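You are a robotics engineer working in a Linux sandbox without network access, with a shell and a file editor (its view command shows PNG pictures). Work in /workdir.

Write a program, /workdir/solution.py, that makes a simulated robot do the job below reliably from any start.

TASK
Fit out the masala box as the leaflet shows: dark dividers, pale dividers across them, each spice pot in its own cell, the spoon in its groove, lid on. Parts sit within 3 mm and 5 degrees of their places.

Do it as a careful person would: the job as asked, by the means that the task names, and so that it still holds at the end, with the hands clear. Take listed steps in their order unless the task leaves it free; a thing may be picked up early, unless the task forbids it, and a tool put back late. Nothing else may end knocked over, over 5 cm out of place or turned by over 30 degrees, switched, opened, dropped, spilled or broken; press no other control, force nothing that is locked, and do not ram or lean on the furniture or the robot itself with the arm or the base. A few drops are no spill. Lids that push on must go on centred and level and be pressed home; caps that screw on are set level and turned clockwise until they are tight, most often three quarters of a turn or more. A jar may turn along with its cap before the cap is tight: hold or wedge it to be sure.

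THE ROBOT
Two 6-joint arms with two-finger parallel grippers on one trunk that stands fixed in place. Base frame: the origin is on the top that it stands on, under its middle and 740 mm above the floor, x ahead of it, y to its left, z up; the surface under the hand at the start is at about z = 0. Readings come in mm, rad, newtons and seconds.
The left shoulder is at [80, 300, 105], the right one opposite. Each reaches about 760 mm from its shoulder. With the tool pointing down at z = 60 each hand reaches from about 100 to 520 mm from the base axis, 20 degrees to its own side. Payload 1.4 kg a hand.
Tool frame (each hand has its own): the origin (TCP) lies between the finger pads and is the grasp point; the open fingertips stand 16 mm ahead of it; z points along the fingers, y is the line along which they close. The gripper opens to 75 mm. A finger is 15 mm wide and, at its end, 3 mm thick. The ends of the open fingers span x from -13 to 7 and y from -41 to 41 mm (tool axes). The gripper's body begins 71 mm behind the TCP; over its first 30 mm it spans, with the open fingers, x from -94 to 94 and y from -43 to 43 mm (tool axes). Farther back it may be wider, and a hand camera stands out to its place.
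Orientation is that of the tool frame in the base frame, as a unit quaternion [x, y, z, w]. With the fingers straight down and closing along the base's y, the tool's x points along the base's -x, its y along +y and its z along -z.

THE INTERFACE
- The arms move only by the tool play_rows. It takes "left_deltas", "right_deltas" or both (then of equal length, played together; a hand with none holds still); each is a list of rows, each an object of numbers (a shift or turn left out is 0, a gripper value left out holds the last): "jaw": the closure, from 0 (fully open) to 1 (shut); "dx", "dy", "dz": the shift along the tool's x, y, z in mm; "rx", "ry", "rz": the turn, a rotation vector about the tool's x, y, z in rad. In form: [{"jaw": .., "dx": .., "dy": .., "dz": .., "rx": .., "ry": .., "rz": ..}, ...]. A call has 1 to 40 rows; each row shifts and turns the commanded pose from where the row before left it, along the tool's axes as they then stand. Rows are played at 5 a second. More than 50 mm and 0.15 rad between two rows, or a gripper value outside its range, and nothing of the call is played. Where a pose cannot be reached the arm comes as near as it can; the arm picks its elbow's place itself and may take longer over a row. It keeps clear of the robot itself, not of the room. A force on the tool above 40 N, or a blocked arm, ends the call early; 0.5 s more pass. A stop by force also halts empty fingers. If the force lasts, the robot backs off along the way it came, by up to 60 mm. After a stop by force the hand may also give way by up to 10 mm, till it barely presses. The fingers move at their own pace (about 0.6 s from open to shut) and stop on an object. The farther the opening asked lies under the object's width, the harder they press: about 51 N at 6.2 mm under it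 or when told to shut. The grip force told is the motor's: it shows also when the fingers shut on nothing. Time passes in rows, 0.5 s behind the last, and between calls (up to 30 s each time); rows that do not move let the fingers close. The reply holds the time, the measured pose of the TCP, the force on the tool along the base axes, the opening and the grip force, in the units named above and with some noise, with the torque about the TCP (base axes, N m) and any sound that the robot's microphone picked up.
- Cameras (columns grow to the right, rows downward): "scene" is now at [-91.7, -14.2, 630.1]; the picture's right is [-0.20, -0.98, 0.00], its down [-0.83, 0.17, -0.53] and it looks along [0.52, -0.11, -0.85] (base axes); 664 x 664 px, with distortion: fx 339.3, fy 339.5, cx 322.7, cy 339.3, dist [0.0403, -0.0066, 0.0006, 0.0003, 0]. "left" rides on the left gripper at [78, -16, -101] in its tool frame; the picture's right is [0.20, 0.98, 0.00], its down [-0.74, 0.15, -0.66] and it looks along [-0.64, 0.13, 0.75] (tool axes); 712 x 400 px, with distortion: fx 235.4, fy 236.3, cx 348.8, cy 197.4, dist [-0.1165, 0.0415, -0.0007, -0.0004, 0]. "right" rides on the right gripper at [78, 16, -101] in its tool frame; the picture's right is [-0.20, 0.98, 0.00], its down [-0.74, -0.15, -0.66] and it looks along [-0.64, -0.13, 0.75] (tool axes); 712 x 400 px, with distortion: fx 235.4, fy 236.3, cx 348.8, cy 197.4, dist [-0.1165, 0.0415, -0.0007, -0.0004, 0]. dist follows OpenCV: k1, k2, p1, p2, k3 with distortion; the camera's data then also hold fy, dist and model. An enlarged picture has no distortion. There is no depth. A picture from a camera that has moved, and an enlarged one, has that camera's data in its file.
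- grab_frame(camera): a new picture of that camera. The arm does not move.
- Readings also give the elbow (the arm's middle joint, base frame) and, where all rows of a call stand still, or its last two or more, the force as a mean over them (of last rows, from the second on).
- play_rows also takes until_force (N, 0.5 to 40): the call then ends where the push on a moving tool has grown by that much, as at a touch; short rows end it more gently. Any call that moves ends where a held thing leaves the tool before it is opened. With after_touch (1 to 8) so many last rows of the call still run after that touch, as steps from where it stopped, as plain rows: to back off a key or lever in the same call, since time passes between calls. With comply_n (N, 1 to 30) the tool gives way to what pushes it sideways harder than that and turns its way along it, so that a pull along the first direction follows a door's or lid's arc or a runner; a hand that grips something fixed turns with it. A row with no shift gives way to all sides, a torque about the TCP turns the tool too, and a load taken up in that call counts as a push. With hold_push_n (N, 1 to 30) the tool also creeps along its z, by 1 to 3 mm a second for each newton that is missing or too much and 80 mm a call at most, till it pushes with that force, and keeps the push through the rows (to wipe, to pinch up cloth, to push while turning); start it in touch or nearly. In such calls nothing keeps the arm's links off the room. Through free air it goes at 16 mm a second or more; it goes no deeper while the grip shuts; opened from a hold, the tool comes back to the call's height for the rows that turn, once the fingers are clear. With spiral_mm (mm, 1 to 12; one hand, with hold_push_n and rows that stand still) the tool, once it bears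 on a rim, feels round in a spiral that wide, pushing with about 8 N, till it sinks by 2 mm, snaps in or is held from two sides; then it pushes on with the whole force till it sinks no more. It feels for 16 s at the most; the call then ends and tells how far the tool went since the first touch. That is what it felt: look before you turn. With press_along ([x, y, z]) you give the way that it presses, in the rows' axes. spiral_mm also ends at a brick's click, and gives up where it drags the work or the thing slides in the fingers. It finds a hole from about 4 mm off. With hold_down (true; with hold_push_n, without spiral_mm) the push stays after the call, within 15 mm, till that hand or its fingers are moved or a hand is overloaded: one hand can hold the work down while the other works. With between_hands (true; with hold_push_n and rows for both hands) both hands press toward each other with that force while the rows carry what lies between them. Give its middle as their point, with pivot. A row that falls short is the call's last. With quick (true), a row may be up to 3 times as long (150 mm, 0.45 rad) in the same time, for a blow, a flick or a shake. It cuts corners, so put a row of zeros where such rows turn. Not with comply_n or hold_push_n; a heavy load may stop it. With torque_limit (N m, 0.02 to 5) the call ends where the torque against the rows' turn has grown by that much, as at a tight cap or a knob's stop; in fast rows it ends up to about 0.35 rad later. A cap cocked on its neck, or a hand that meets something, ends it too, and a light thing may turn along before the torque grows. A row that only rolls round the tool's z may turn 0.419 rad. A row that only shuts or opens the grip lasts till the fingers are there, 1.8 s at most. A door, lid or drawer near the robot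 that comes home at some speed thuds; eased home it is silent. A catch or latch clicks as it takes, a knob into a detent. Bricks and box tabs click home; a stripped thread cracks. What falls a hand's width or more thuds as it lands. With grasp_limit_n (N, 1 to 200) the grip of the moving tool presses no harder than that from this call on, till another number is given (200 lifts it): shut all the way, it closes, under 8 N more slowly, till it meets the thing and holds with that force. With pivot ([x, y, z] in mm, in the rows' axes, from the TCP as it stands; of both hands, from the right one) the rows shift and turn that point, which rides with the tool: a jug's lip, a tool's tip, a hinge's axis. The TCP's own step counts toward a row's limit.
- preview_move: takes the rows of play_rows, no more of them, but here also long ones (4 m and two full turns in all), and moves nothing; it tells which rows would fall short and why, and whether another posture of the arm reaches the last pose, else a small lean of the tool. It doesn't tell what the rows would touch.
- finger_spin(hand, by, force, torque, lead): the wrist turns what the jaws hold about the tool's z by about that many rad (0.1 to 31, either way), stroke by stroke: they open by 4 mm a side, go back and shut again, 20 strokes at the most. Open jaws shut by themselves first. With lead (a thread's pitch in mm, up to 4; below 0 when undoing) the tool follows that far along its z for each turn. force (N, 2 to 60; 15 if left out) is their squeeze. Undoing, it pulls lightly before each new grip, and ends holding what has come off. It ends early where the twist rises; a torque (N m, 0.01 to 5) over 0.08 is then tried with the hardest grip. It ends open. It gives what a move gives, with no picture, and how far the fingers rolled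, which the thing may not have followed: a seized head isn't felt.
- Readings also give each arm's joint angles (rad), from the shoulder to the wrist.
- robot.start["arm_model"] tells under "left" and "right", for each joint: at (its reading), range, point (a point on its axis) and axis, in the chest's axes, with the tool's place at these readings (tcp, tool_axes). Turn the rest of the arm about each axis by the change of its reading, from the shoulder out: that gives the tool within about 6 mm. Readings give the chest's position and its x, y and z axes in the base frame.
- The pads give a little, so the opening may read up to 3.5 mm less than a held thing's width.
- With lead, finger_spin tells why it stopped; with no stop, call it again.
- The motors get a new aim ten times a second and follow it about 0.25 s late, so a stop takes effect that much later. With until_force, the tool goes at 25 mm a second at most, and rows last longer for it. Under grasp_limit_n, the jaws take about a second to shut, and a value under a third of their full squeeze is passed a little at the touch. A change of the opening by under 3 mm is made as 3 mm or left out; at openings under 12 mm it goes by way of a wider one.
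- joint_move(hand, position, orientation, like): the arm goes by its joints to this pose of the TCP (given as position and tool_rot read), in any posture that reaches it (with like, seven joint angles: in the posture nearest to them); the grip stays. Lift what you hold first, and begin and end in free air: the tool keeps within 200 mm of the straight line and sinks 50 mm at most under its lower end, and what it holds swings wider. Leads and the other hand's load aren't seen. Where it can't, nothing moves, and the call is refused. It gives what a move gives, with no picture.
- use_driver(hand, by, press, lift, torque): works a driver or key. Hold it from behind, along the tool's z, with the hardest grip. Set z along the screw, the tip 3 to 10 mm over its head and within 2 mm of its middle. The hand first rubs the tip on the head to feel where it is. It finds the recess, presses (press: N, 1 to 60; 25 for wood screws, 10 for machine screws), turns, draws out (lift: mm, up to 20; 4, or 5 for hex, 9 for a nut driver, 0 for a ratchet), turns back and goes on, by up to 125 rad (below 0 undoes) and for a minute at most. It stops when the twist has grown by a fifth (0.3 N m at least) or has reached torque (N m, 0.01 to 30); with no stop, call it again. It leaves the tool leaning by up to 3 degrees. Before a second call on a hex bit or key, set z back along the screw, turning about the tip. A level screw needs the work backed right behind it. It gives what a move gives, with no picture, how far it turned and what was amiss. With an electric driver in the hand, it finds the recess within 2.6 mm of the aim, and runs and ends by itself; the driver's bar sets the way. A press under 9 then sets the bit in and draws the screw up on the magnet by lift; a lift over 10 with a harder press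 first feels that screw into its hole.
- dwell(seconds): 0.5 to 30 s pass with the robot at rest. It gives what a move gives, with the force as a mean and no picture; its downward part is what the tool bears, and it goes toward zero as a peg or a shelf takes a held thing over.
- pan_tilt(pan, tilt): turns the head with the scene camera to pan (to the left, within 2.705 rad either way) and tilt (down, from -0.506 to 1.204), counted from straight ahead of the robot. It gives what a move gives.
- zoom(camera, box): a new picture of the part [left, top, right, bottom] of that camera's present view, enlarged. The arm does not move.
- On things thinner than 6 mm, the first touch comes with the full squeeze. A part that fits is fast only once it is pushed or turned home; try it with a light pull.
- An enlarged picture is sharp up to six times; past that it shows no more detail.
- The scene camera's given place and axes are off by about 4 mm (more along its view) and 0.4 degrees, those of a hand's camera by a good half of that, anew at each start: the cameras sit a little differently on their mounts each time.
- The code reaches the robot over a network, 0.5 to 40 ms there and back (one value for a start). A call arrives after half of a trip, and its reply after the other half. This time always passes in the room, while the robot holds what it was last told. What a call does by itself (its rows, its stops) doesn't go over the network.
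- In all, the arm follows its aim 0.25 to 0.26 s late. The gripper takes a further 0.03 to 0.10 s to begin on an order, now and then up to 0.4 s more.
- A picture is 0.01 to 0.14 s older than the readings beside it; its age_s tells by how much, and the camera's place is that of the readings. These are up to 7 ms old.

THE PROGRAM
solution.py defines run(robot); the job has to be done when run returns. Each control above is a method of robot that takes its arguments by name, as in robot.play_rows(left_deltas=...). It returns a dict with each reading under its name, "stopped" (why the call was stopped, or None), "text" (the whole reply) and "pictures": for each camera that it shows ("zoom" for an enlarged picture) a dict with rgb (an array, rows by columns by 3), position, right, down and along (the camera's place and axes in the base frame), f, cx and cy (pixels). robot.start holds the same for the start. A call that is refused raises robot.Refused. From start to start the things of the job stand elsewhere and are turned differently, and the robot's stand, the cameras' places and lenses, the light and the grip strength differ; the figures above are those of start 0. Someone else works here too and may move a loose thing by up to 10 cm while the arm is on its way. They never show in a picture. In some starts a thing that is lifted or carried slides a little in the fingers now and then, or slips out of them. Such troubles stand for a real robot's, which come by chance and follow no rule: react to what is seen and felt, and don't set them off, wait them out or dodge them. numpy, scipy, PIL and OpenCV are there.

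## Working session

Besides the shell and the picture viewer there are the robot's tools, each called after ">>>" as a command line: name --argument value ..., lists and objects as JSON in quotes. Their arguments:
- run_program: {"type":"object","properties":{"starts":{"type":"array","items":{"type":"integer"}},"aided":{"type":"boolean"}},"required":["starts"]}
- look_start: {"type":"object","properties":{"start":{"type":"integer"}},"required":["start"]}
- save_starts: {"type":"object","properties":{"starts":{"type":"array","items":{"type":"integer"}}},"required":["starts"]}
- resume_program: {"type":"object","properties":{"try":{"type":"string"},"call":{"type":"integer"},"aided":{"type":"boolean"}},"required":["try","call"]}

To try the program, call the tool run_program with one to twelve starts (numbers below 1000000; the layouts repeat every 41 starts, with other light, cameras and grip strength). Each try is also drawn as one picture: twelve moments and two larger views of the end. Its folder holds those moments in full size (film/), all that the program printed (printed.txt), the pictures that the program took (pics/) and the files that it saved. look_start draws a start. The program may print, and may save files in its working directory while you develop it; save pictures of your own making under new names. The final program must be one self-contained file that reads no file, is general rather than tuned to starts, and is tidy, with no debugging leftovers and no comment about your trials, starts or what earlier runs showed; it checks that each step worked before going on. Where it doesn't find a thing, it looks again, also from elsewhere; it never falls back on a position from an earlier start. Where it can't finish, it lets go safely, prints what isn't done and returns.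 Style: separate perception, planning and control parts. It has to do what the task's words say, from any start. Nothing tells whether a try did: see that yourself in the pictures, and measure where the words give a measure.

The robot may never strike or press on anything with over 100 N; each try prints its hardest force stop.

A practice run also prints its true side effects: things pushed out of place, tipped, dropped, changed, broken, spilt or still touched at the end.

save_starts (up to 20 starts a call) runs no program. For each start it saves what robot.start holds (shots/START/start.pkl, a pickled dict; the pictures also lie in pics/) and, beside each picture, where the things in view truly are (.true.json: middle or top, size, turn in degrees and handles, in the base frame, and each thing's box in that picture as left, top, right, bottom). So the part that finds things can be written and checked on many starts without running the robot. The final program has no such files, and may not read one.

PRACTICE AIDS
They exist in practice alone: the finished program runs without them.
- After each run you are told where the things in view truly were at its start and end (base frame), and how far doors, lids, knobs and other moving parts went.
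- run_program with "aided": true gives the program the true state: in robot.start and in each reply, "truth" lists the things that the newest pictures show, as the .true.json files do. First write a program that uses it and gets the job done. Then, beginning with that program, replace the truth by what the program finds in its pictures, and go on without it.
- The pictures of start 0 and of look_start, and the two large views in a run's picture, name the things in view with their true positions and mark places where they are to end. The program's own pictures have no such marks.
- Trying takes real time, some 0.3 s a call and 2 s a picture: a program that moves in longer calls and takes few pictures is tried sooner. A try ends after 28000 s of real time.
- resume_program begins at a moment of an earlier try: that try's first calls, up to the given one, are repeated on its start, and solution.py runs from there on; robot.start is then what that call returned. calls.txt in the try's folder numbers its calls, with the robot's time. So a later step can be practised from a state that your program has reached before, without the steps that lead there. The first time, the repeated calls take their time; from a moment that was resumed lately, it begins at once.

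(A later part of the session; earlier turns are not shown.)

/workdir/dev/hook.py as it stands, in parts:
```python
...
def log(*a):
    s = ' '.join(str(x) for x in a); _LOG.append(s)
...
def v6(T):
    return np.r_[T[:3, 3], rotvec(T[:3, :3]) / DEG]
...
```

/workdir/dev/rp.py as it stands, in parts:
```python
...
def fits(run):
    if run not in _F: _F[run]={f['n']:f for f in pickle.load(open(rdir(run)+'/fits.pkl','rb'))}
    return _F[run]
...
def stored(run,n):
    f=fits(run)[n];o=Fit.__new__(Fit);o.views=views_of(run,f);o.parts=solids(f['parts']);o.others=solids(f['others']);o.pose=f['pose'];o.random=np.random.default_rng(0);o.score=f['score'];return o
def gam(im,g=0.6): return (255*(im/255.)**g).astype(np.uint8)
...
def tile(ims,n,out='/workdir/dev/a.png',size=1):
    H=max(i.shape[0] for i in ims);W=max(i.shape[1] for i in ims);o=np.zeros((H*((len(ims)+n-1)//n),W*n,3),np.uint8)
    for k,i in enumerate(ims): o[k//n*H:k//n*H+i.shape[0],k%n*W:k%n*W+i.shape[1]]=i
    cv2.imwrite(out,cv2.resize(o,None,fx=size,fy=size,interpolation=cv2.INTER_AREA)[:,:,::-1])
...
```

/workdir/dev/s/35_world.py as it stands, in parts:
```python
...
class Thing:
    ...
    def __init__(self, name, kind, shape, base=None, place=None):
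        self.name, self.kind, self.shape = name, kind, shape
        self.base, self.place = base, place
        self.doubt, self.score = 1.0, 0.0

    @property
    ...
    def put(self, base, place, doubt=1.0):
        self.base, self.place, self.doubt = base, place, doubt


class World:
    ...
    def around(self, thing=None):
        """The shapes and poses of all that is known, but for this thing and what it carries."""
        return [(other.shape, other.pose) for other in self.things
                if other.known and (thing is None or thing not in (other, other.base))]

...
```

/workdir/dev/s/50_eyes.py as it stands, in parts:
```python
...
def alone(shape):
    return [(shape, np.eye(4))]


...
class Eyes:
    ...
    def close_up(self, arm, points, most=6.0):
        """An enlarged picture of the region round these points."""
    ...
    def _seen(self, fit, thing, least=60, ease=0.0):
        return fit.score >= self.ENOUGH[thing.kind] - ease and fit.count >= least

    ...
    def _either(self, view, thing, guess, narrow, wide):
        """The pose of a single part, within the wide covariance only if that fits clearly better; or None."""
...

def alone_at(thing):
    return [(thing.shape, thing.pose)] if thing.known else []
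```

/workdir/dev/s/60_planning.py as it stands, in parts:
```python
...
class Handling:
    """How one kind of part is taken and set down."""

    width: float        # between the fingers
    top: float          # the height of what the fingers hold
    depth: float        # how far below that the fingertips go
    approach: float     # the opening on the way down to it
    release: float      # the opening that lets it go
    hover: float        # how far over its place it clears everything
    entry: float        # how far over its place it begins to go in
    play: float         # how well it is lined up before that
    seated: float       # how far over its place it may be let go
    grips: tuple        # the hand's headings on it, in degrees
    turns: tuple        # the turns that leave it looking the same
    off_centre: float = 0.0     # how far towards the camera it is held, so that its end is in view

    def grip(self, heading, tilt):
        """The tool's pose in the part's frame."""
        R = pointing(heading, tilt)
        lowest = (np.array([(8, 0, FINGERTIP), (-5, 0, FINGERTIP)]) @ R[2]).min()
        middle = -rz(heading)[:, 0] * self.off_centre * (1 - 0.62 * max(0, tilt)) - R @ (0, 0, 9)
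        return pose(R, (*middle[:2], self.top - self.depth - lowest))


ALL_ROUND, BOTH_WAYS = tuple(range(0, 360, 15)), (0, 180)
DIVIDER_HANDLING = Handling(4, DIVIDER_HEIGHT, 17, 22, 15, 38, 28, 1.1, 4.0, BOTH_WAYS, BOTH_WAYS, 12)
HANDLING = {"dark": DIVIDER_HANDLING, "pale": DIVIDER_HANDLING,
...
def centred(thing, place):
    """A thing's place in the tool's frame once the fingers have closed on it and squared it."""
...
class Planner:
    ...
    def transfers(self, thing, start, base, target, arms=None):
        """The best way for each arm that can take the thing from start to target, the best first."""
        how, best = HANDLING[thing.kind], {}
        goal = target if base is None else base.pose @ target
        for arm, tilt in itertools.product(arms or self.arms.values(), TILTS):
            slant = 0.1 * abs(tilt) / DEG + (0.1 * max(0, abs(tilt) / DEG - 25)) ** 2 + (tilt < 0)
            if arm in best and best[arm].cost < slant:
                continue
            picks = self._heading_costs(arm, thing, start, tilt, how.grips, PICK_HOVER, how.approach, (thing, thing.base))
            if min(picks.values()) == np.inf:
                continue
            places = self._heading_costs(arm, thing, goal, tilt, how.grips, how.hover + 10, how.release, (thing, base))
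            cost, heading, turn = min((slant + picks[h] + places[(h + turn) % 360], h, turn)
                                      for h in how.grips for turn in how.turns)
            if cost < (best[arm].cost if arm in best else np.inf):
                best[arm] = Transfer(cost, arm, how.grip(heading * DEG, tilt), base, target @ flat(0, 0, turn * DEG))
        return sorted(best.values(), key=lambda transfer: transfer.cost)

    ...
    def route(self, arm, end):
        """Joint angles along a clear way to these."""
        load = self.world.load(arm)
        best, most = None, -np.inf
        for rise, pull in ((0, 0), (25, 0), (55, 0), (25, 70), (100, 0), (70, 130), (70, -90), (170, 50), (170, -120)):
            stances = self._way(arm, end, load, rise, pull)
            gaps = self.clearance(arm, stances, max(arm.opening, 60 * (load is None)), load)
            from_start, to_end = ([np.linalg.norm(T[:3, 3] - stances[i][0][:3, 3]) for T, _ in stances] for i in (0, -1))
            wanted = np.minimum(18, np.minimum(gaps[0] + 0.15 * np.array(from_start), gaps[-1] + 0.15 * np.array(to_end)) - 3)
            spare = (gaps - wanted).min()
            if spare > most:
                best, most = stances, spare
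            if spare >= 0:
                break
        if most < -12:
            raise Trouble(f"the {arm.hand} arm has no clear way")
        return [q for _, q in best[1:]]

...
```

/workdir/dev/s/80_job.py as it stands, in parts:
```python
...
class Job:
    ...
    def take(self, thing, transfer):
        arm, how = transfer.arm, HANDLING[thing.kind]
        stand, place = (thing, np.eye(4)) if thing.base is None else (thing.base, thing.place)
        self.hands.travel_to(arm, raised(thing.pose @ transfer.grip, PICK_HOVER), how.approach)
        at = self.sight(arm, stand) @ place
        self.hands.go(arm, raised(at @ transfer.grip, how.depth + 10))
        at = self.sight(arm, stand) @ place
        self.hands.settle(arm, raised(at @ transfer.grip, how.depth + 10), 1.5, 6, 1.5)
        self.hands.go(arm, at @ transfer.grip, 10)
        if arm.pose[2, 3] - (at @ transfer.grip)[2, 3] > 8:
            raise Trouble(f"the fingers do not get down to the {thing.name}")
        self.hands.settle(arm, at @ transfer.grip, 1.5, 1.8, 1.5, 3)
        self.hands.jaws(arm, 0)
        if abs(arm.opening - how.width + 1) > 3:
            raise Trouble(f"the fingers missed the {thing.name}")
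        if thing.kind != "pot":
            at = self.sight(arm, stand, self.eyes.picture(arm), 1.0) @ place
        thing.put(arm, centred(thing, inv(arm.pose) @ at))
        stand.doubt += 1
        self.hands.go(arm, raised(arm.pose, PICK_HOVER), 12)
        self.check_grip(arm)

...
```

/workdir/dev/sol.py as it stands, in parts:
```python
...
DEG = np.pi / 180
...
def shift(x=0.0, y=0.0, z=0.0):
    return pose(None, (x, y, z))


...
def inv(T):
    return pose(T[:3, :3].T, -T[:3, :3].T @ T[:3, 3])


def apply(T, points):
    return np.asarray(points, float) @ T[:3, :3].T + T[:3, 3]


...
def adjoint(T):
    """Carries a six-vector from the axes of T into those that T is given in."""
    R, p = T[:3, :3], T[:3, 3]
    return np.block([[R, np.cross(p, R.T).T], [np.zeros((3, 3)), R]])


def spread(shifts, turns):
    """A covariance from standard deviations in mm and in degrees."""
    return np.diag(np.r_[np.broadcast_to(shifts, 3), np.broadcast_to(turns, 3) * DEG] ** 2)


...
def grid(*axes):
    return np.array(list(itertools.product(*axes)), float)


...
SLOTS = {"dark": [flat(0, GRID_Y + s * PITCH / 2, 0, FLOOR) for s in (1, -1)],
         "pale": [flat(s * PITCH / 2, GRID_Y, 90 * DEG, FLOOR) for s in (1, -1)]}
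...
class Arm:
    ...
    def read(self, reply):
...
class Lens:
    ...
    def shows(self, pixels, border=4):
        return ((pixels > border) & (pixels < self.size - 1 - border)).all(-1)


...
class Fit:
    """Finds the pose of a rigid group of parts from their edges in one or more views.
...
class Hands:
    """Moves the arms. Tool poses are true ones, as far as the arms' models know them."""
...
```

```bash
cd /workdir/dev; diff s_014/50_eyes.py s/50_eyes.py | head -150; cat sm.py; grep -n "gripped" -r s_014
```

```text
45c45
<     ENOUGH = {"leaflet": 0.7, "box": 0.6, "lid": 0.58, "rack": 0.58, "rest": 0.5, "pot": 0.5,
---
>     ENOUGH = {"leaflet": 0.7, "box": 0.6, "lid": 0.58, "rack": 0.55, "rest": 0.5, "pot": 0.55,
54a55
>         self.head = self.home = tuple(robot.start["head pan, tilt"])
82a84,90
>     def turn_head(self, pan=0.0):
>         """Turns the head to this angle from where it first looked."""
>         head = (self.home[0] + pan, self.home[1])
>         if head != self.head:
>             self.robot.pan_tilt(pan=head[0], tilt=head[1])
>             self.head = head
> 
111c119
<             cov = spread(0.5, 0.05) if self.levelled else spread((3, 3, 5), 0.3)
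---
>             cov = spread(0.5, 0.05) if self.levelled and self.head == self.home else spread((3, 3, 5), 0.3)
116a125,128
>     def _slack(self, arm):
>         """How far from its true place a thing may be that this camera has found."""
>         return 1.5 if arm is None and self.head == self.home else 4.0
> 
192c204
<                 if thing.kind == "box" and arm is None and not self.levelled:
---
>                 if thing.kind == "box" and arm is None and self.head == self.home and not self.levelled:
194c206
<                 thing.put(None, grounded(fit.pose @ inv(upright)) @ upright)
---
>                 thing.put(None, grounded(fit.pose @ inv(upright)) @ upright, self._slack(arm))
216c228
<                 self.world.pots[missing[j]].put(None, found[i][0])
---
>                 self.world.pots[missing[j]].put(None, found[i][0], self._slack(arm))
220c232
<     def locate(self, arm, views, thing, slack=0.0):
---
>     def locate(self, arm, view, thing, slack=0.0):
226,230c238,248
<         turn = 0.01 if thing.kind == "pot" else (thing.doubt + slack) / size / DEG
<         own = spread((thing.doubt + slack, thing.doubt + slack, 0.4), (0.1, 0.1, turn))
<         fit = Fit(views, self.world.group(thing), known, own + self._doubt(arm, known), self.world.around(thing))
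<         self.last_fit = fit
<         if not self._seen(fit, thing, ease=0.18):
---
>         parts, others = self.world.group(thing), self.world.around(thing)
>         if thing.kind == "rack":  # its dividers lean this way or that
>             parts, others = parts[:1], others + [(shape, known @ T) for shape, T in parts[1:]]
>         tries = []
>         for doubt in (thing.doubt + slack, thing.doubt + slack + 4):
>             own = spread((doubt, doubt, 0.4), (0.1, 0.1, 0.01 if thing.kind == "pot" else doubt / size / DEG))
>             tries.append((Fit([view], parts, known, own + self._doubt(arm, known), others, int(80 + 40 * doubt)), own))
>             if tries[0][0].score > max(self.ENOUGH[thing.kind], thing.score - 0.04):
>                 break
>         fit, own = tries[-1] if tries[-1][0].score > tries[0][0].score + 0.02 else tries[0]
>         if not self._seen(fit, thing, ease=0.14):
234,243c252,263
<         for view in views:
<             view.camera = self._camera(arm)
<         seen = arm.pose @ in_tool
<         thing.put(None, grounded(seen), 1.0)
<         return seen
< 
<     def refine(self, views, thing, guess, cov):
<         """The pose of a single part near this guess, or None."""
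<         fit = Fit(views, alone(thing.shape), guess, cov, self.world.around(thing))
<         self.last_fit = fit
---
>         view.camera = self._camera(arm)
>         thing.put(None, grounded(arm.pose @ in_tool))
>         thing.score = fit.score
>         return arm.pose @ in_tool
> 
>     def _either(self, view, thing, guess, narrow, wide):
>         """The pose of a single part, within the wide covariance only if that fits clearly better; or None."""
>         fit, wider = (Fit([view], alone(thing.shape), guess, cov, self.world.around(thing), starts)
>                       for cov, starts in ((narrow, 60), (narrow + wide, 250)))
>         if wider.score > fit.score + 0.05:
>             log(f'   SLID {v6(inv(fit.pose) @ wider.pose)}')
>             fit = wider
246,259c266,280
<     def refine_held(self, views, arm, thing):
<         """Finds how a thing sits between the fingers, and notices if it has slid there."""
<         carry = adjoint(inv(thing.gripped) @ shift(z=9))
<         spin = 1.0 if thing.kind == "lid" else 0.0
<         firm = carry @ spread((0.5, 0.35, 0.4), 0.5) @ carry.T + spread(0, (0, 0, 0.5 * spin))
<         slid = carry @ spread((4, 0.01, 4), (0.01, 5, 0.01)) @ carry.T + spread(0, (0, 0, 4 * spin)) + firm
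<         fit, wider = (Fit(views, alone(thing.shape), arm.pose @ thing.gripped, cov, self.world.around(thing), starts)
<                       for cov, starts in ((firm, 30), (slid, 200)))
<         if wider.score > fit.score + 0.07 and self._seen(wider, thing, 30):
<             log(f'   SLID {v6(inv(fit.pose) @ wider.pose)}')
<             fit, thing.gripped = wider, inv(arm.pose) @ wider.pose
<         if self._seen(fit, thing, 30):
<             thing.put(arm, inv(arm.pose) @ fit.pose)
<         return self._seen(fit, thing, 30)
---
>     def in_box(self, view, thing, guess):
>         """The pose of a part that should lie in the box at this guess, or None."""
>         spin = 0.01 if thing.kind == "pot" else 1.0
>         roll = 1.5 if thing.kind in SLOTS else 0.3
>         return self._either(view, thing, guess, spread((1.5, 1.5, 0.3), (roll, 0.3, spin)), spread((2, 2, 5), (4, 4, 2 * spin)))
> 
>     def in_hand(self, view, arm, thing):
>         """Finds how a thing sits between the fingers, also if it has slid there. Returns whether it shows."""
>         carry = adjoint(inv(thing.place) @ shift(z=9))
>         spin = spread(0, (0, 0, 1.0 if thing.kind == "lid" else 0.0))
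>         seen = self._either(view, thing, thing.pose, carry @ spread((1.2, 0.4, 1.2), (0.7, 1.0, 0.5)) @ carry.T + spin,
>                             carry @ spread((5, 0.01, 5), (1, 7, 0.01)) @ carry.T + 16 * spin)
>         if seen is not None:
>             thing.put(arm, inv(arm.pose) @ seen)
>         return seen is not None
# compact summary of runs
import sys,re,glob
for pat in sys.argv[1:]:
  for d in sorted(glob.glob(f'/workdir/runs/{pat}*')):
    try: L=open(d+'/log.txt').read().split('\n')
    except Exception: print(d,'no log');continue
    o=d.split('/')[-1]+': '
    for l in L:
        if l.startswith('== check'): w=l.split();o+=f' |{w[4] if len(w)>4 else ""}@{w[3]} '
        elif l.startswith('>> take'): m=re.search(r'\[(\w)\w+ tilt (\S+)',l);o+=m[1]+m[2]+' '
        elif l.startswith('   line'): o+='.'
        elif l.startswith('   sink'): m=re.search(r'over (\S+) limit (\S+)',l);o+='v' if float(m[1])<float(m[2]) else 'x'
        elif l.startswith('   centre'): o+='c'
        elif l.startswith('   TRUTH'): o+='<'+l[9:]+'>'
        elif l.startswith('   SLID'): o+='S'
        elif l.startswith('!!'): o+='{'+l[11:]+'}'
        elif 'STOPPED' in l: o+='{STOP '+l.split('STOPPED')[1][:60]+'}'
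        elif ' TXT ' in l: o+='{'+l.split(' TXT ')[1][:70]+'}'
    print(o)
s_014/80_job.py:79:        thing.gripped = centred(thing, inv(arm.pose) @ at)
s_014/80_job.py:80:        thing.put(arm, thing.gripped)
s_014/35_world.py:12:        self.doubt, self.gripped = 1.0, None
s_014/50_eyes.py:248:        carry = adjoint(inv(thing.gripped) @ shift(z=9))
s_014/50_eyes.py:252:        fit, wider = (Fit(views, alone(thing.shape), arm.pose @ thing.gripped, cov, self.world.around(thing), starts)
s_014/50_eyes.py:256:            fit, thing.gripped = wider, inv(arm.pose) @ wider.pose
```

```bash
cd /workdir; grep -n "DARK\|PALE\|line\|sink\|>>\|SLID" runs/015_start3/log.txt | cut -c1-220 | head -90
```

```text
1:>> prepare 
56:>> park 
75:>> bring dark divider 
76:>> calibrate left
86:>> take dark divider [left tilt 23 cost 3.3]
101:>> set_down dark divider [left tilt 23 cost 3.3]
103:>> insert dark divider [left tilt 23 cost 3.3]
105:   fit44 DARK sc=0.76 n=148 moved=[ 0.2  0.3  0.4  0.1 -0.2 -0.3] at=[403.5 -91.9  55.8 -98.    0.4] err(rel box)=[-2.1 -1.5 -3.2] tilt 1
106:   fit45 DARK sc=0.76 n=146 moved=[ 0.2  0.2  0.8  0.2 -0.3 -0.3] at=[403.5 -91.8  56.3 -98.    0.6] err(rel box)=[-2.1 -1.4 -2.7] tilt 1
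108:   line [-2.3  5.3 52.3  0.7 -0.3  0.3] beside 5.7
111:   fit47 DARK sc=0.80 n=149 moved=[ 0.1  0.  -0.3 -0.1  0.   0. ] at=[397.4 -92.7  34.6 -98.5   1. ] err(rel box)=[ 0.1 -0.3 -0.4] tilt 1
112:   fit48 DARK sc=0.80 n=149 moved=[ 0.1  0.1 -0.4 -0.1  0.   0. ] at=[397.4 -92.7  34.5 -98.5   1. ] err(rel box)=[ 0.1 -0.4 -0.5] tilt 1
114:   line [-1.1 -1.1 28.2 -0.7  0.7 -0.2] beside 1.4
117:   fit50 DARK sc=0.78 n=150 moved=[ 0.  -0.  -0.  -0.1 -0.  -0. ] at=[397.4 -94.   36.3 -98.5   0.4] err(rel box)=[ 0.4 -0.2 -0.7] tilt 0
118:   fit51 DARK sc=0.78 n=150 moved=[ 0. -0. -0. -0. -0. -0.] at=[397.4 -94.1  36.2 -98.5   0.4] err(rel box)=[ 0.4 -0.2 -0.8] tilt 0
120:   line [ 1.  -1.3 30.2 -0.4  0.1 -0.4] beside 1.9
123:   fit53 DARK sc=0.74 n=150 moved=[-0.   0.1 -0.3  0.   0.2  0. ] at=[398.3 -94.4  38.4 -98.1   0.2] err(rel box)=[ 0.7 -0.1 -0.6] tilt 0
124:   fit54 DARK sc=0.74 n=150 moved=[-0.   0.1 -0.5  0.   0.2  0. ] at=[398.3 -94.4  38.2 -98.1   0.2] err(rel box)=[ 0.7 -0.1 -0.8] tilt 0
126:   line [ 1.3 -0.9 32.   0.2 -0.1 -0.1] beside 1.3
129:   fit56 DARK sc=0.72 n=150 moved=[-0.  -0.   0.3  0.  -0.1 -0. ] at=[399.5 -94.3  33.7 -98.    0.6] err(rel box)=[ 0.4 -0.2 -1.3] tilt 1
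130:   fit57 DARK sc=0.73 n=148 moved=[ 0.  -0.   0.2  0.  -0.1 -0. ] at=[399.5 -94.3  33.5 -98.    0.6] err(rel box)=[ 0.4 -0.2 -1.5] tilt 1
132:   sink to 21: over 28.6 limit 26 off [ 1.8 -0.1 28.   0.4 -0.4 -0.1] F [-0.1  1.   0.1]
135:   fit59 DARK sc=0.72 n=137 moved=[ 0.2  0.  -0.4 -0.1 -0.1  0. ] at=[400.4 -93.   29.6 -97.9   0.8] err(rel box)=[ 0.7 -0.4 -1.4] tilt 1
136:   fit60 DARK sc=0.71 n=137 moved=[ 0.5  0.  -0.6 -0.2 -0.3 -0. ] at=[400.4 -93.3  29.3 -97.9   0.8] err(rel box)=[ 0.7 -0.7 -1.7] tilt 1
138:   sink to 21: over 24.8 limit 26 off [ 0.9  0.6 23.8  0.5 -0.6 -0. ] F [-0.6  0.   0.3]
141:   fit62 DARK sc=0.74 n=63 moved=[ 0.  -0.1  0.1 -0.1  0.  -0.1] at=[399.5 -92.5   5.  -98.    0.2] err(rel box)=[-0.3 -1.7 -1. ] tilt 0
142:   fit63 DARK sc=0.74 n=70 moved=[ 0.8 -0.1 -0.7 -0.2  0.5 -0. ] at=[399.5 -93.2   4.2 -98.    0.5] err(rel box)=[-0.3 -2.6 -1.8] tilt 0
144:   sink to -3: over -0.7 limit 4.0 off [ 0.2 -0.4 -0.9 -0.1 -0.1 -0.1] F [ 1.8 -3.2  1.1]
147:>> inspect left 
150:   fit66 DARK sc=0.77 n=189 moved=[-0.3 -0.7  0.  -1.  -0.1 -0.2] at=[399.1 -91.1   5.5 -98.1   1. ]
151:   fit67 DARK sc=0.85 n=190 moved=[ 1.1  2.9 -0.8  6.6 -0.7 -0.2] at=[402.4 -92.9   4.7 -98.1   6.7]
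152:   SLID [ 1.3  3.6 -0.8  7.6 -0.6 -0. ]
154:>> calibrate right
165:>> take dark divider [right tilt 0 cost 0.7]
178:>> set_down dark divider [right tilt 0 cost 0.7]
180:>> insert dark divider [right tilt 0 cost 0.7]
182:   fit74 DARK sc=0.64 n=158 moved=[ 0.2  0.5  1.8  0.2 -0.6 -0.1] at=[400.5 -90.9  56.3 -98.1   0.8] err(rel box)=[-1.7 -2.   0.3] tilt 1
183:   fit75 DARK sc=0.71 n=142 moved=[ 3.1 -0.1  9.8  0.8  1.9 -0. ] at=[399.5 -93.7  64.3 -98.    2.2] err(rel box)=[-3.  -5.4  8.3] tilt 1
184:   SLID [ 3.  -0.6  7.9  0.6  2.5  0.1]
186:   line [ 1.4  1.1 58.7  1.3  1.8  0.1] beside 1.5
189:   fit77 DARK sc=0.68 n=137 moved=[-0.9  0.1 -0.6  0.1  0.5  0. ] at=[399.6 -91.4  42.5 -97.9   1.1] err(rel box)=[-0.8 -2.   7.5] tilt 1
190:   fit78 DARK sc=0.69 n=176 moved=[ 2.9  0.6 -6.5 -0.2 -1.8 -0.2] at=[399.6 -95.2  36.6 -98.1   1.3] err(rel box)=[-0.7 -5.2  1.6] tilt 1
192:   line [ 0.5  1.1 36.9  0.   1.   0.1] beside 1.2
195:   fit80 DARK sc=0.72 n=140 moved=[ 0.1  0.1 -0.1 -0.  -0.  -0. ] at=[398.8 -91.1  43.  -97.7   0.6] err(rel box)=[-1.5 -3.6  8. ] tilt 1
196:   fit81 DARK sc=0.69 n=169 moved=[ 3.8  0.4 -4.9 -0.3 -2.4 -0.2] at=[398.7 -94.8  38.2 -97.9   1.8] err(rel box)=[-1.5 -6.7  3.2] tilt 1
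198:   line [ 0.5  1.2 37.3 -0.   0.6  0. ] beside 1.2
201:   fit83 DARK sc=0.71 n=140 moved=[ 0.1 -0.   0.1  0.  -0.1  0. ] at=[398.7 -90.7  44.1 -97.7   0.3] err(rel box)=[-1.1 -3.5  8.1] tilt 2
202:   fit84 DARK sc=0.69 n=165 moved=[ 3.7  0.1 -2.6 -0.1 -2.2 -0.1] at=[398.4 -94.4  41.4 -97.9   2.2] err(rel box)=[-1.3 -6.7  5.4] tilt 2
204:   line [ 0.4  1.  38.3  0.4 -0.1 -0. ] beside 1.0
207:   fit86 DARK sc=0.62 n=150 moved=[ 2.7 -0.1 -0.7  0.3 -1.4 -0.5] at=[397.5 -93.7  34.4 -98.4   1.7] err(rel box)=[-1.1 -5.4  6.4] tilt 4
208:   fit87 DARK sc=0.61 n=159 moved=[-0.6  0.2 -4.1 -0.5 10.5  0.4] at=[398.2 -90.6  30.9 -97.5  10.3] err(rel box)=[-0.6 -5.   2.7] tilt 4
210:   sink to 21: over 31.4 limit 26 off [ 4.2  0.2 28.7  0.5 -1.7 -0.7] F [-0.6 -0.6  5.2]
213:   fit89 DARK sc=0.65 n=149 moved=[ 0.1 -0.   1.   1.  -0.3 -0.5] at=[397.  -93.4  29.3 -98.7   2.9] err(rel box)=[-1.8 -6.6  7.2] tilt 8
214:   fit90 DARK sc=0.70 n=145 moved=[ 0.1 -0.2  5.3  1.7 -0.4 -0.5] at=[396.8 -93.2  33.6 -98.8   3.2] err(rel box)=[-2.2 -6.3 11.5] tilt 8
216:   sink to 21: over 27.8 limit 26 off [ 4.5 -0.1 23.4  1.1 -2.9 -1.2] F [-0.5 -2.3  3.8]
219:   fit92 DARK sc=0.54 n=135 moved=[ 2.5  0.1  0.5  0.2  0.1 -0.2] at=[398.1 -90.3  28.  -97.5   3.2] err(rel box)=[-1.7 -6.1  7.9] tilt 10
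220:   fit93 DARK sc=0.71 n=119 moved=[ 2.9 -0.  11.1  1.9 -1.5 -0.6] at=[397.7 -90.2  38.6 -98.    5.6] err(rel box)=[-2.5 -5.5 18.5] tilt 10
221:   SLID [ 0.4 -0.1 10.6  1.7 -1.7 -0.4]
224:   sink to 21: over 39.2 limit 26 off [ 3.8 -0.2 32.5  3.6 -4.3 -0.5] F [ 1.2 -0.8  3.8]
227:   fit96 DARK sc=0.71 n=126 moved=[ 0.4 -0.1  0.5  0.5 -1.6  0.1] at=[394.8 -95.6  46.2 -99.1   7.2] err(rel box)=[ -2.9 -10.9  19.1] tilt 9
228:   fit97 DARK sc=0.73 n=117 moved=[ 0.8 -0.1  0.3  0.6 -3.8  0.2] at=[394.7 -96.1  46.  -99.1   9.3] err(rel box)=[ -2.9 -10.8  18.9] tilt 9
230:   line [ 6.6 -2.5 40.2  3.5 -6.4 -1.2] beside 7.2
233:   fit99 DARK sc=0.76 n=102 moved=[ 0.5 -0.   0.7 -0.   0.5  0. ] at=[397.4 -92.7  45.7 -98.5   0.7] err(rel box)=[-1.5 -9.7 18.7] tilt 15
234:   fit100 DARK sc=0.81 n=103 moved=[ 0.2  0.   3.9  0.1  1.3 -0. ] at=[397.5 -92.4  48.9 -98.6   0.3] err(rel box)=[-1.4 -9.6 21.9] tilt 15
235:   SLID [-0.3  0.1  3.2  0.1  0.8 -0.1]
237:   line [ 4.5 -1.1 43.  -0.   0.1 -0.9] beside 4.5
240:   fit102 DARK sc=0.80 n=102 moved=[ 0.  -0.   0.2  0.  -0.   0. ] at=[396.7 -91.2  48.6 -98.2   0.3] err(rel box)=[-3.2 -9.4 21.6] tilt 15
241:   fit103 DARK sc=0.81 n=102 moved=[ 0.  -0.   0.7  0.1  0.   0. ] at=[396.7 -91.2  49.2 -98.2   0.3] err(rel box)=[-3.2 -9.4 22.2] tilt 15
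243:   line [ 4.4 -1.1 43.1  0.   0.1 -0.9] beside 4.5
246:   fit105 DARK sc=0.81 n=102 moved=[ 0.5  0.1  0.2 -0.  -0.2 -0.1] at=[396.2 -90.3  47.7 -97.9   0.3] err(rel box)=[-2.  -9.6 21.7] tilt 14
247:   fit106 DARK sc=0.78 n=85 moved=[-0.1  0.1  1.2 -0.   0.3 -0.1] at=[396.2 -89.8  48.8 -97.9   0.3] err(rel box)=[-1.9 -9.2 22.8] tilt 14
249:   line [ 4.3 -1.5 42.2  0.  -0.5 -0.6] beside 4.3
252:   fit108 DARK sc=0.79 n=85 moved=[-0.1 -0.1  0.5  0.  -0.4  0.2] at=[396.  -88.4  43.1 -97.3   0.8] err(rel box)=[ -1.9 -10.5  22.1] tilt 11
253:   fit109 DARK sc=0.74 n=122 moved=[-1.6 -0.   3.1  0.1  0.9  0.1] at=[396.2 -87.   45.7 -97.4   0.6] err(rel box)=[-1.8 -9.3 24.7] tilt 11
255:   sink to 21: over 39.6 limit 26 off [ 2.2 -2.  38.2 -0.1 -0.9 -0. ] F [ 2.5  0.8 12.7]
258:   fit111 DARK sc=0.79 n=122 moved=[-1.3 -0.1  0.6  0.1  0.2  0.2] at=[396.4 -86.3  43.5 -96.7   0.8] err(rel box)=[-1.6 -9.1 22.5] tilt 11
259:   fit112 DARK sc=0.78 n=122 moved=[-1.3 -0.1  2.2  0.2  1.3  0.3] at=[396.4 -86.2  45.1 -96.6   0.3] err(rel box)=[-1.7 -9.3 24.1] tilt 11
261:   sink to 21: over 40.2 limit 26 off [ 0.7 -1.4 38.8  0.2 -0.9  0.4] F [-3.  -1.9  9.5]
264:   fit114 DARK sc=0.80 n=120 moved=[ 0.   0.1  0.6 -0.1 -1.4 -0.2] at=[397.6 -86.4  44.4 -97.1   2.1] err(rel box)=[ 0.  -9.7 23.3] tilt 11
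265:   fit115 DARK sc=0.77 n=118 moved=[ 0.4  0.1 -0.8  0.1 -4.9 -0.1] at=[397.5 -86.8  42.9 -97.1   5.7] err(rel box)=[-0.  -9.3 21.8] tilt 11
267:   sink to 21: over 42.9 limit 26 off [ 0.6 -0.9 39.4 -0.1 -2.3  0.2] F [-5.4 -3.2 10. ]
270:   fit117 DARK sc=0.75 n=120 moved=[ 0.1  0.1  0.4 -0.1 -0.4 -0.2] at=[397.8 -87.   45.8 -97.3   2.6] err(rel box)=[ -0.4 -10.1  24.8] tilt 11
271:   fit118 DARK sc=0.75 n=120 moved=[ 0.2  0.1  1.  -0.1 -0.5 -0.2] at=[397.8 -87.   46.5 -97.3   2.6] err(rel box)=[ -0.4 -10.1  25.5] tilt 11
273:   line [ 0.7 -0.7 39.8 -0.3 -2.8  0.1] beside 0.8
276:   fit120 DARK sc=0.85 n=120 moved=[ 0.1 -0.2  0.2  0.4 -0.2  0.3] at=[397.2 -88.4  46.  -96.7   1.2] err(rel box)=[ -0.4 -11.3  25. ] tilt 11
277:   fit121 DARK sc=0.85 n=120 moved=[ 0.1 -0.2  0.7  0.4 -0.2  0.3] at=[397.1 -88.4  46.4 -96.7   1.3] err(rel box)=[ -0.4 -11.4  25.4] tilt 11
279:   line [ 1.2 -2.  39.9  1.1 -0.9  0.8] beside 3.2
282:   fit123 DARK sc=0.74 n=118 moved=[ 0.1  0.1  0.4 -0.  -1.2 -0.1] at=[398.7 -88.7  45.5 -97.6   0.9] err(rel box)=[ -1.4 -10.6  24.5] tilt 11
283:   fit124 DARK sc=0.72 n=117 moved=[ 0.4  0.1 -0.8  0.  -3.3 -0. ] at=[398.6 -88.9  44.3 -97.6   3. ] err(rel box)=[ -1.4 -10.3  23.3] tilt 11
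285:   line [ 1.4 -0.3 40.2 -0.  -1.  -0.1] beside 0.5
```

```bash
cd /workdir/dev; cat > q1.py <<'E'
from rp import *
ims=[]
for run,n in (('015_start3',74),('015_start3',44),('015_start4',None),('015_start5',None)):
    F=fits(run)
    if n is None: n=[k for k,f in F.items() if f['name']=='PALE'][2]
    s=stored(run,n);v=s.views[0]
    im=gam(np.clip(np.exp(v.logs)-8,0,255))[:,250:470]
    ims.append(cv2.resize(im,None,fx=2,fy=2,interpolation=cv2.INTER_CUBIC))
tile(ims,4,size=0.9)
E
python3 q1.py
```

```text
(no output)
```

View /workdir/dev/a.png

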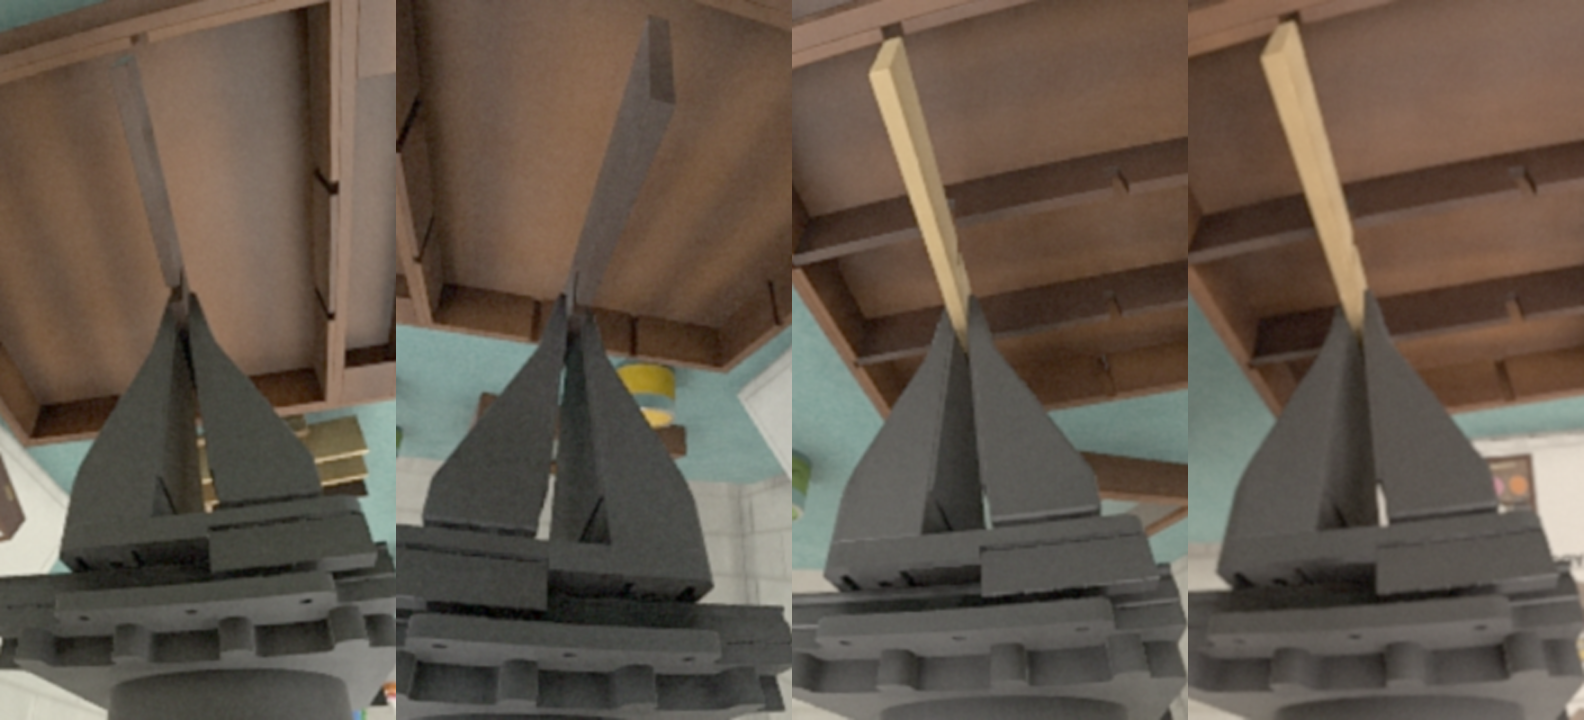

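```bash
cd /workdir/dev; cp -r s s_015; python3 - <<'E'
import re
def sub(f,a,b,c=1):
    s=open(f).read(); assert s.count(a)>=1,(f,a); open(f,'w').write(s.replace(a,b) if c==0 else s.replace(a,b,c))
sub('s/35_world.py',"        self.doubt, self.score = 1.0, 0.0\n","        self.doubt, self.score, self.gripped = 1.0, 0.0, None\n")
sub('s/60_planning.py',"""    off_centre: float = 0.0     # how far towards the camera it is held, so that its end is in view
""","""    off_centre: float = 0.0     # how far towards the camera it is held, so that its end is in view
    best_tilt: float = 0.0      # the hand's tilt, in degrees, from which the camera sees it best
""")
sub('s/60_planning.py',"BOTH_WAYS, BOTH_WAYS, 12)","BOTH_WAYS, BOTH_WAYS, 12, 23)")
sub('s/60_planning.py',"""            slant = 0.1 * abs(tilt) / DEG + (0.1 * max(0, abs(tilt) / DEG - 25)) ** 2 + (tilt < 0)
""","""            slant = (0.1 * abs(tilt / DEG - how.best_tilt) * (3 if how.best_tilt else 1)
                     + (0.1 * max(0, abs(tilt) / DEG - 25)) ** 2 + (tilt < 0))
""")
sub('s/60_planning.py',"for rise, pull in ((0, 0), (25, 0), (55, 0),","for rise, pull in ((25, 0), (0, 0), (55, 0),")
s=open('s/50_eyes.py').read()
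a=s.index('    def _either(');b=s.index('def alone_at')
s=s[:a]+'''    def _either(self, views, thing, guess, narrow, wide, margin=0.05):
        """Fits a single part, within the wide covariance only if that fits clearly better.

        Returns its pose or None, and whether the wide one was needed.
        """
        fit, wider = (Fit(views, alone(thing.shape), guess, cov, self.world.around(thing), starts)
                      for cov, starts in ((narrow, 60), (narrow + wide, 250)))
        moved = wider.score * min(1.0, wider.count / max(fit.count, 1)) ** 0.5 > fit.score + margin
        if moved:
            log(f'   SLID {v6(inv(fit.pose) @ wider.pose)}')
            fit = wider
        return (fit.pose if self._seen(fit, thing, 30) else None), moved

    def in_box(self, view, thing, guess):
        """The pose of a part that should lie in the box at this guess, or None."""
        if thing.kind in SLOTS:
            fit = Fit([view], alone(thing.shape), guess, spread((0.6, 0.6, 0.5), (1.5, 0.3, 0.3)), self.world.around(thing))
            return guess if self._seen(fit, thing, 30) else None
        spin = 0.01 if thing.kind == "pot" else 1.0
        return self._either([view], thing, guess, spread((1.5, 1.5, 0.3), (0.3, 0.3, spin)),
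                            spread((2, 2, 5), (4, 4, 2 * spin)))[0]

    def in_hand(self, view, arm, thing):
        """Finds how a thing sits between the fingers, also if it has slid there. Returns whether it shows."""
        carry = adjoint(inv(thing.gripped) @ shift(z=9))
        spin = spread(0, (0, 0, 1.0 if thing.kind == "lid" else 0.0))
        slide = carry @ spread((5, 0.01, 5), (0.01, 7, 0.01)) @ carry.T + 16 * spin
        if thing.kind in SLOTS:
            views = [view, self.close_up(arm, apply(thing.pose, thing.shape.corners), 2.0)]
            seen, slid = self._either(views, thing, arm.pose @ thing.gripped,
                                      carry @ spread((0.5, 0.35, 0.4), 0.5) @ carry.T, slide, 0.08)
        else:
            seen, slid = self._either([view], thing, thing.pose,
                                      carry @ spread((1.2, 0.4, 1.2), (0.7, 1.0, 0.5)) @ carry.T + spin, slide)
        if seen is not None:
            thing.put(arm, inv(arm.pose) @ seen)
            if slid:
                thing.gripped = thing.place
        return seen is not None


'''+s[b:]
s=s.replace("views = [view, self.close_up(arm, apply(thing.pose, thing.shape.corners), 2.0)]",
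 "ends = apply(thing.pose, thing.shape.corners)\n            near_end = ends[apply(inv(arm.pose), ends)[:, 0] > 0]\n            views = [self.close_up(arm, np.vstack([near_end, apply(arm.pose, grid((0, 75), (-12, 12), (-10, 10)))]))]")
open('s/50_eyes.py','w').write(s)
sub('s/80_job.py',"""        thing.put(arm, centred(thing, inv(arm.pose) @ at))
""","""        thing.gripped = centred(thing, inv(arm.pose) @ at)
        thing.put(arm, thing.gripped)
""")
E
cat >> hook.py <<'E'
_HELD = {}
def _held(tr):
    J = _JOB[0]
    if J is None: return
    for x in J.world.things:
        if isinstance(x.base, Arm):
            key = x.name.split()[0] if x.kind != 'lid' else 'lid'
            c = apply(x.pose, (0, 0, x.shape.bounds[:, 2].mean()))
            tt = min([t for t in tr if key in t['name'].split() and 'rest' not in t['name']] or [None], key=lambda t: t and np.linalg.norm(np.subtract(t['centre'], c)))
            if tt:
                p = apply(inv(x.base.pose), tt['centre']); o = _HELD.get(x); _HELD[x] = p
                if o is not None and np.linalg.norm(p - o) > 3: log(f"   HELD {x.name} moved {p - o} tilt {tt['tilt']} z {tt['centre'][2]}")
        else: _HELD.pop(x, None)
_take0 = Hands._take
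def _take1(s, reply):
    r = _take0(s, reply)
    if reply.get('truth'): _held(reply['truth'])
    return r
Hands._take = _take1
E
sed -i "s/        elif l.startswith('   SLID'): o+='S'/        elif l.startswith('   SLID'): o+='S'\n        elif l.startswith('   HELD'): o+='<H'+l.split('moved')[1]+'>'/" sm.py
python3 mk.py; python3 u7.py 2>&1 | tail -45 | cut -c1-200
```

```text
0: 134 134 | r30 r23 r23 r23 r16 r0 r0 l36 r30 r8 l16 r16 r16 r0 r8  3s
1: 134 134 | l23 l23 l23 l23 l16 l23 r0 l8 l16 r16 l0 r16 l16 r0 r8  3s
2: 129 134 | l23 l23 l23 l23 l-10 l16 l16 ? l8 l0 l0 l30 l0 l0 r30  2s
3: 134 134 | XXX l23 r23 l23 r23 l42(10) r16 r23 l30 r8 r8 r23 l30 r0 r8  3s
4: 134 134 | r23 r23 r23 r23 r8 r16 r0 r0 l0(10)>r16 r8 r8 r30 l42(11) r0 r16  8s
5: 134 133 | r23 r23 r23 r23 r0 r0 r0 r8 l0(10)>r16 r8 r0 r30 r36 r0 r8  9s
6: 134 134 | l23 l23 l23 l23 l16 l-10 l16 l30 l0 l0 l0 l0 ? l0 l30  3s
7: 134 134 | l23 l23 l23 l23 l23 l30 r0 l16 l23 r8 l8 l16 l23 r0 r16  3s
8: 134 134 | l36(11) l23 l30 l23 r30 l36 r16 l16 l23 r16 l16 r16 r16 r0 r16  3s
9: 134 125 | l23 l23 l23 l23 l36 l16 r23 ? l8 r16 l0 l0 l8 l0 r23  3s
10: NOLEAF 134 131 | l36 l30 r30 r23 r-10 r16 r16 r8 l36(10) r8 r0 l30 r16 r0 r8  3s
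11: NOLEAF 112 134 | r23 r23 r23 r23 ? r16 r0 r0 r16 r8 r16 l36(10)>r16 r36 r0 r8  8s
12: 117 134 | l23 l23 l23 l23 l16 XXX r16 l8 XXX r16 l8 l16 l23 l0 l16  9s
13: 134 134 | r30 r23 r23 r23 r16 r16 r0 r8 r23 r16 l23 r16 r16 r0 r8  3s
14: 134 134 | l30 l23 r36(10) l23 r23 r23 r23 l23 l30 r16 r8 l23 r16 r0 r16  3s
15: 116 111 | l23 l23 l23 l23 l8 l8 l16 l0 l16 l16 l16 l8 l30 l-10(10) l30  3s
16: 134 134 | l30 l23 r23 l23 r-10 r16 r16 l16 l30 r8 r8 r16 l30 r0 r8  3s
17: 134 110 | l23 l23 l23 l23 r-10 l23 r-30 l8 l16 r16 l0 l8 l16 r0 r8  3s
18: 134 134 | l23 l23 l23 l23 l8 l16 l16 l8 l0 l16 l0 l0 l0 l0 l30  3s
19: 121 134 | r23 r23 r23 r23 r8 r0 r0 l42 r16 r8 r0 r16 l30(10)>r8 r0 r0  8s
20: 132 134 | l23 l23 l23 l23 l23 l23 r30 l8 l36(10) l16 l0 l16 r47(13) l0 r23  3s
21: 134 134 | XXX l30 r30 r23 r23 r16 r16 l23 l30 r16 r8 l23 l30 r0 r8  3s
22: 134 134 | r36 l30 r23 r23 r23 r16 r16 r16 l36(9) r8 l23 l30 l36(11) r0 r8  3s
23: 134 134 | l30 l23 r30 l23 r-10 l36 r16 l16 l30 r8 r8 r16 l30 r0 r8  3s
24: 134 134 | l23 l23 l23 l23 r16 l16 r0 l8 l16 r8 l0 l8 l16 r0 r8  3s
25: 116 108 | l23 l23 l23 l23 l8 l0 l8 l16 l16 l0 l0 l36 l0 l0 l16  3s
26: 134 134 | l23 l23 l23 l23 l23 l16 l23 l8 l0 r16 l0 l0 l23 l0 r23  3s
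27: 123 134 | l23 l23 l23 l23 l16 l23 l30 l16 l16 r16 l-10 l8 l16 l0 r23  3s
28: 134 129 | r23 r23 r23 r23 r8 r16 r0 r16 r30 r8 r0 l30 l30 r0 r8  3s
29: 134 96 | l23 l23 l23 l23 l8 l0 l16 l8 l42(11) l8 l0 l8 l16 l0 l16  3s
30: 134 134 | l36 l23 l23 l23 r30 l36 r16 l16 l23 r8 l16 r16 l23 r0 r16  3s
31: 127 134 | l36 l23 r23 r23 ? r16 r0 l23 r16 r8 r0 r16 r36 r0 r8  3s
32: 134 134 | l23 l23 l23 l23 l16 l23 r23 l8 l16 r16 l8 l0 l16 l0 r23  3s
33: 134 134 | l30 l23 l23 l23 r23 l36 r16 l36 r16 r8 l16 l23 l23 r0 r16  3s
34: 134 134 | r23 r23 r23 r23 r16 l0>r16 ? r8 l42(12) r0 l23 l30 r16 r0 r8  5s
35: 134 134 | l23 l23 l23 l23 r16 l16 r0 l16 l16 l16 l16 l16 l16 r42(10) r23  3s
36: 134 134 | l23 l23 l23 l23 l42 l30 r30 l16 l16 r16 l8 l0 l16 l0 r23  3s
37: 134 134 | l23 l23 l23 l23 l0 l8 l16 l8 l16 l23 l16 l30 l30 l23 r23  2s
38: 134 133 | l23 l23 l23 l23 l30 l16 l23 l8 l16 r16 ? l0 l16 l0 r23  3s
39: 134 134 | l23 l23 l23 l23 l23 r16 ? l16 l16 r0 l0 l8 l30 r0 r16  2s
```

```bash
cd /workdir/dev; cat u7.py
```

```text
from tt import *
# feasibility of all transfers on the true layouts
def truth(s):
    T={}
    for c in ['scene','left','right']:
        for t in json.load(open(f'../shots/{s}/pics/000_{c}.true.json'))['things']: T[(t['name'],tuple(t['centre']))]=t
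    return list(T.values())
class R: pass
def world_of(s):
    st=pickle.load(open(f'../shots/{s}/start.pkl','rb'));r=R();r.start=st
    arms={h:Arm(h,st) for h in HANDS};W=World();E=Eyes(r,arms,W);tr=truth(s)
    for t in tr:
        n=t['name'];X=flat(*t['centre'][:2],t['yaw']*DEG)
        if 'pot' in n: W.pots[n.split()[0]].put(None,X)
        elif n.startswith('wooden masala'): W.box.put(None,X)
        elif 'lid' in n: W.lid.put(None,X)
        elif n.startswith('little wooden'): W.rest.put(None,X)
    d=[t for t in tr if t['name'] in('dark divider','pale divider')]
    if len(d)==4:
        c=np.mean([t['centre'] for t in d],0);X=flat(*c[:2],d[0]['yaw']*DEG)
        if apply(inv(X),[t for t in d if 'dark' in t['name']][0]['centre'])[1]<0: X=X@flat(0,0,np.pi)
        W.rack.put(None,X)
    E._search(None,E.first_view,W.leaflet,E.brightness)
    return W,arms,E
if __name__=='__main__':
  for s in [int(a) for a in sys.argv[1:]] or range(40):
    W,arms,E=world_of(s);P=Planner(W,arms);t0=time.time();o=f'{s}: '+('' if W.leaflet.known else 'NOLEAF ')+' '.join('%.0f'%P.clearance(a,[(tool_at(a.hand,a.park),a.park)],75)[0] for a in arms.values())+' | '
    jobs=[(d,SLOTS[d.kind][i%2]) for i,d in enumerate(W.dividers)]+[(W.pots[c],CELLS[c]) for c in CELLS]+[(W.spoon,GROOVE),(W.lid,LID_ON)]
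    for th,tg in jobs:
        if not th.known: o+='? ';continue
        for k in range(3):
            try: t=P.next_transfer(th,W.box,tg)
            except Trouble: o+='XXX';break
            o+=f"{t.arm.hand[0]}{np.degrees(np.arcsin(-t.grip[2,0])):.0f}"+(f"({t.cost:.0f})" if t.cost>9 else '')
            th.put(t.base,t.target)
            if t.base is not None: break
            o+='>'
        th.put(W.box,tg);o+=' '
    print(o,'%.0fs'%(time.time()-t0),flush=True)
```

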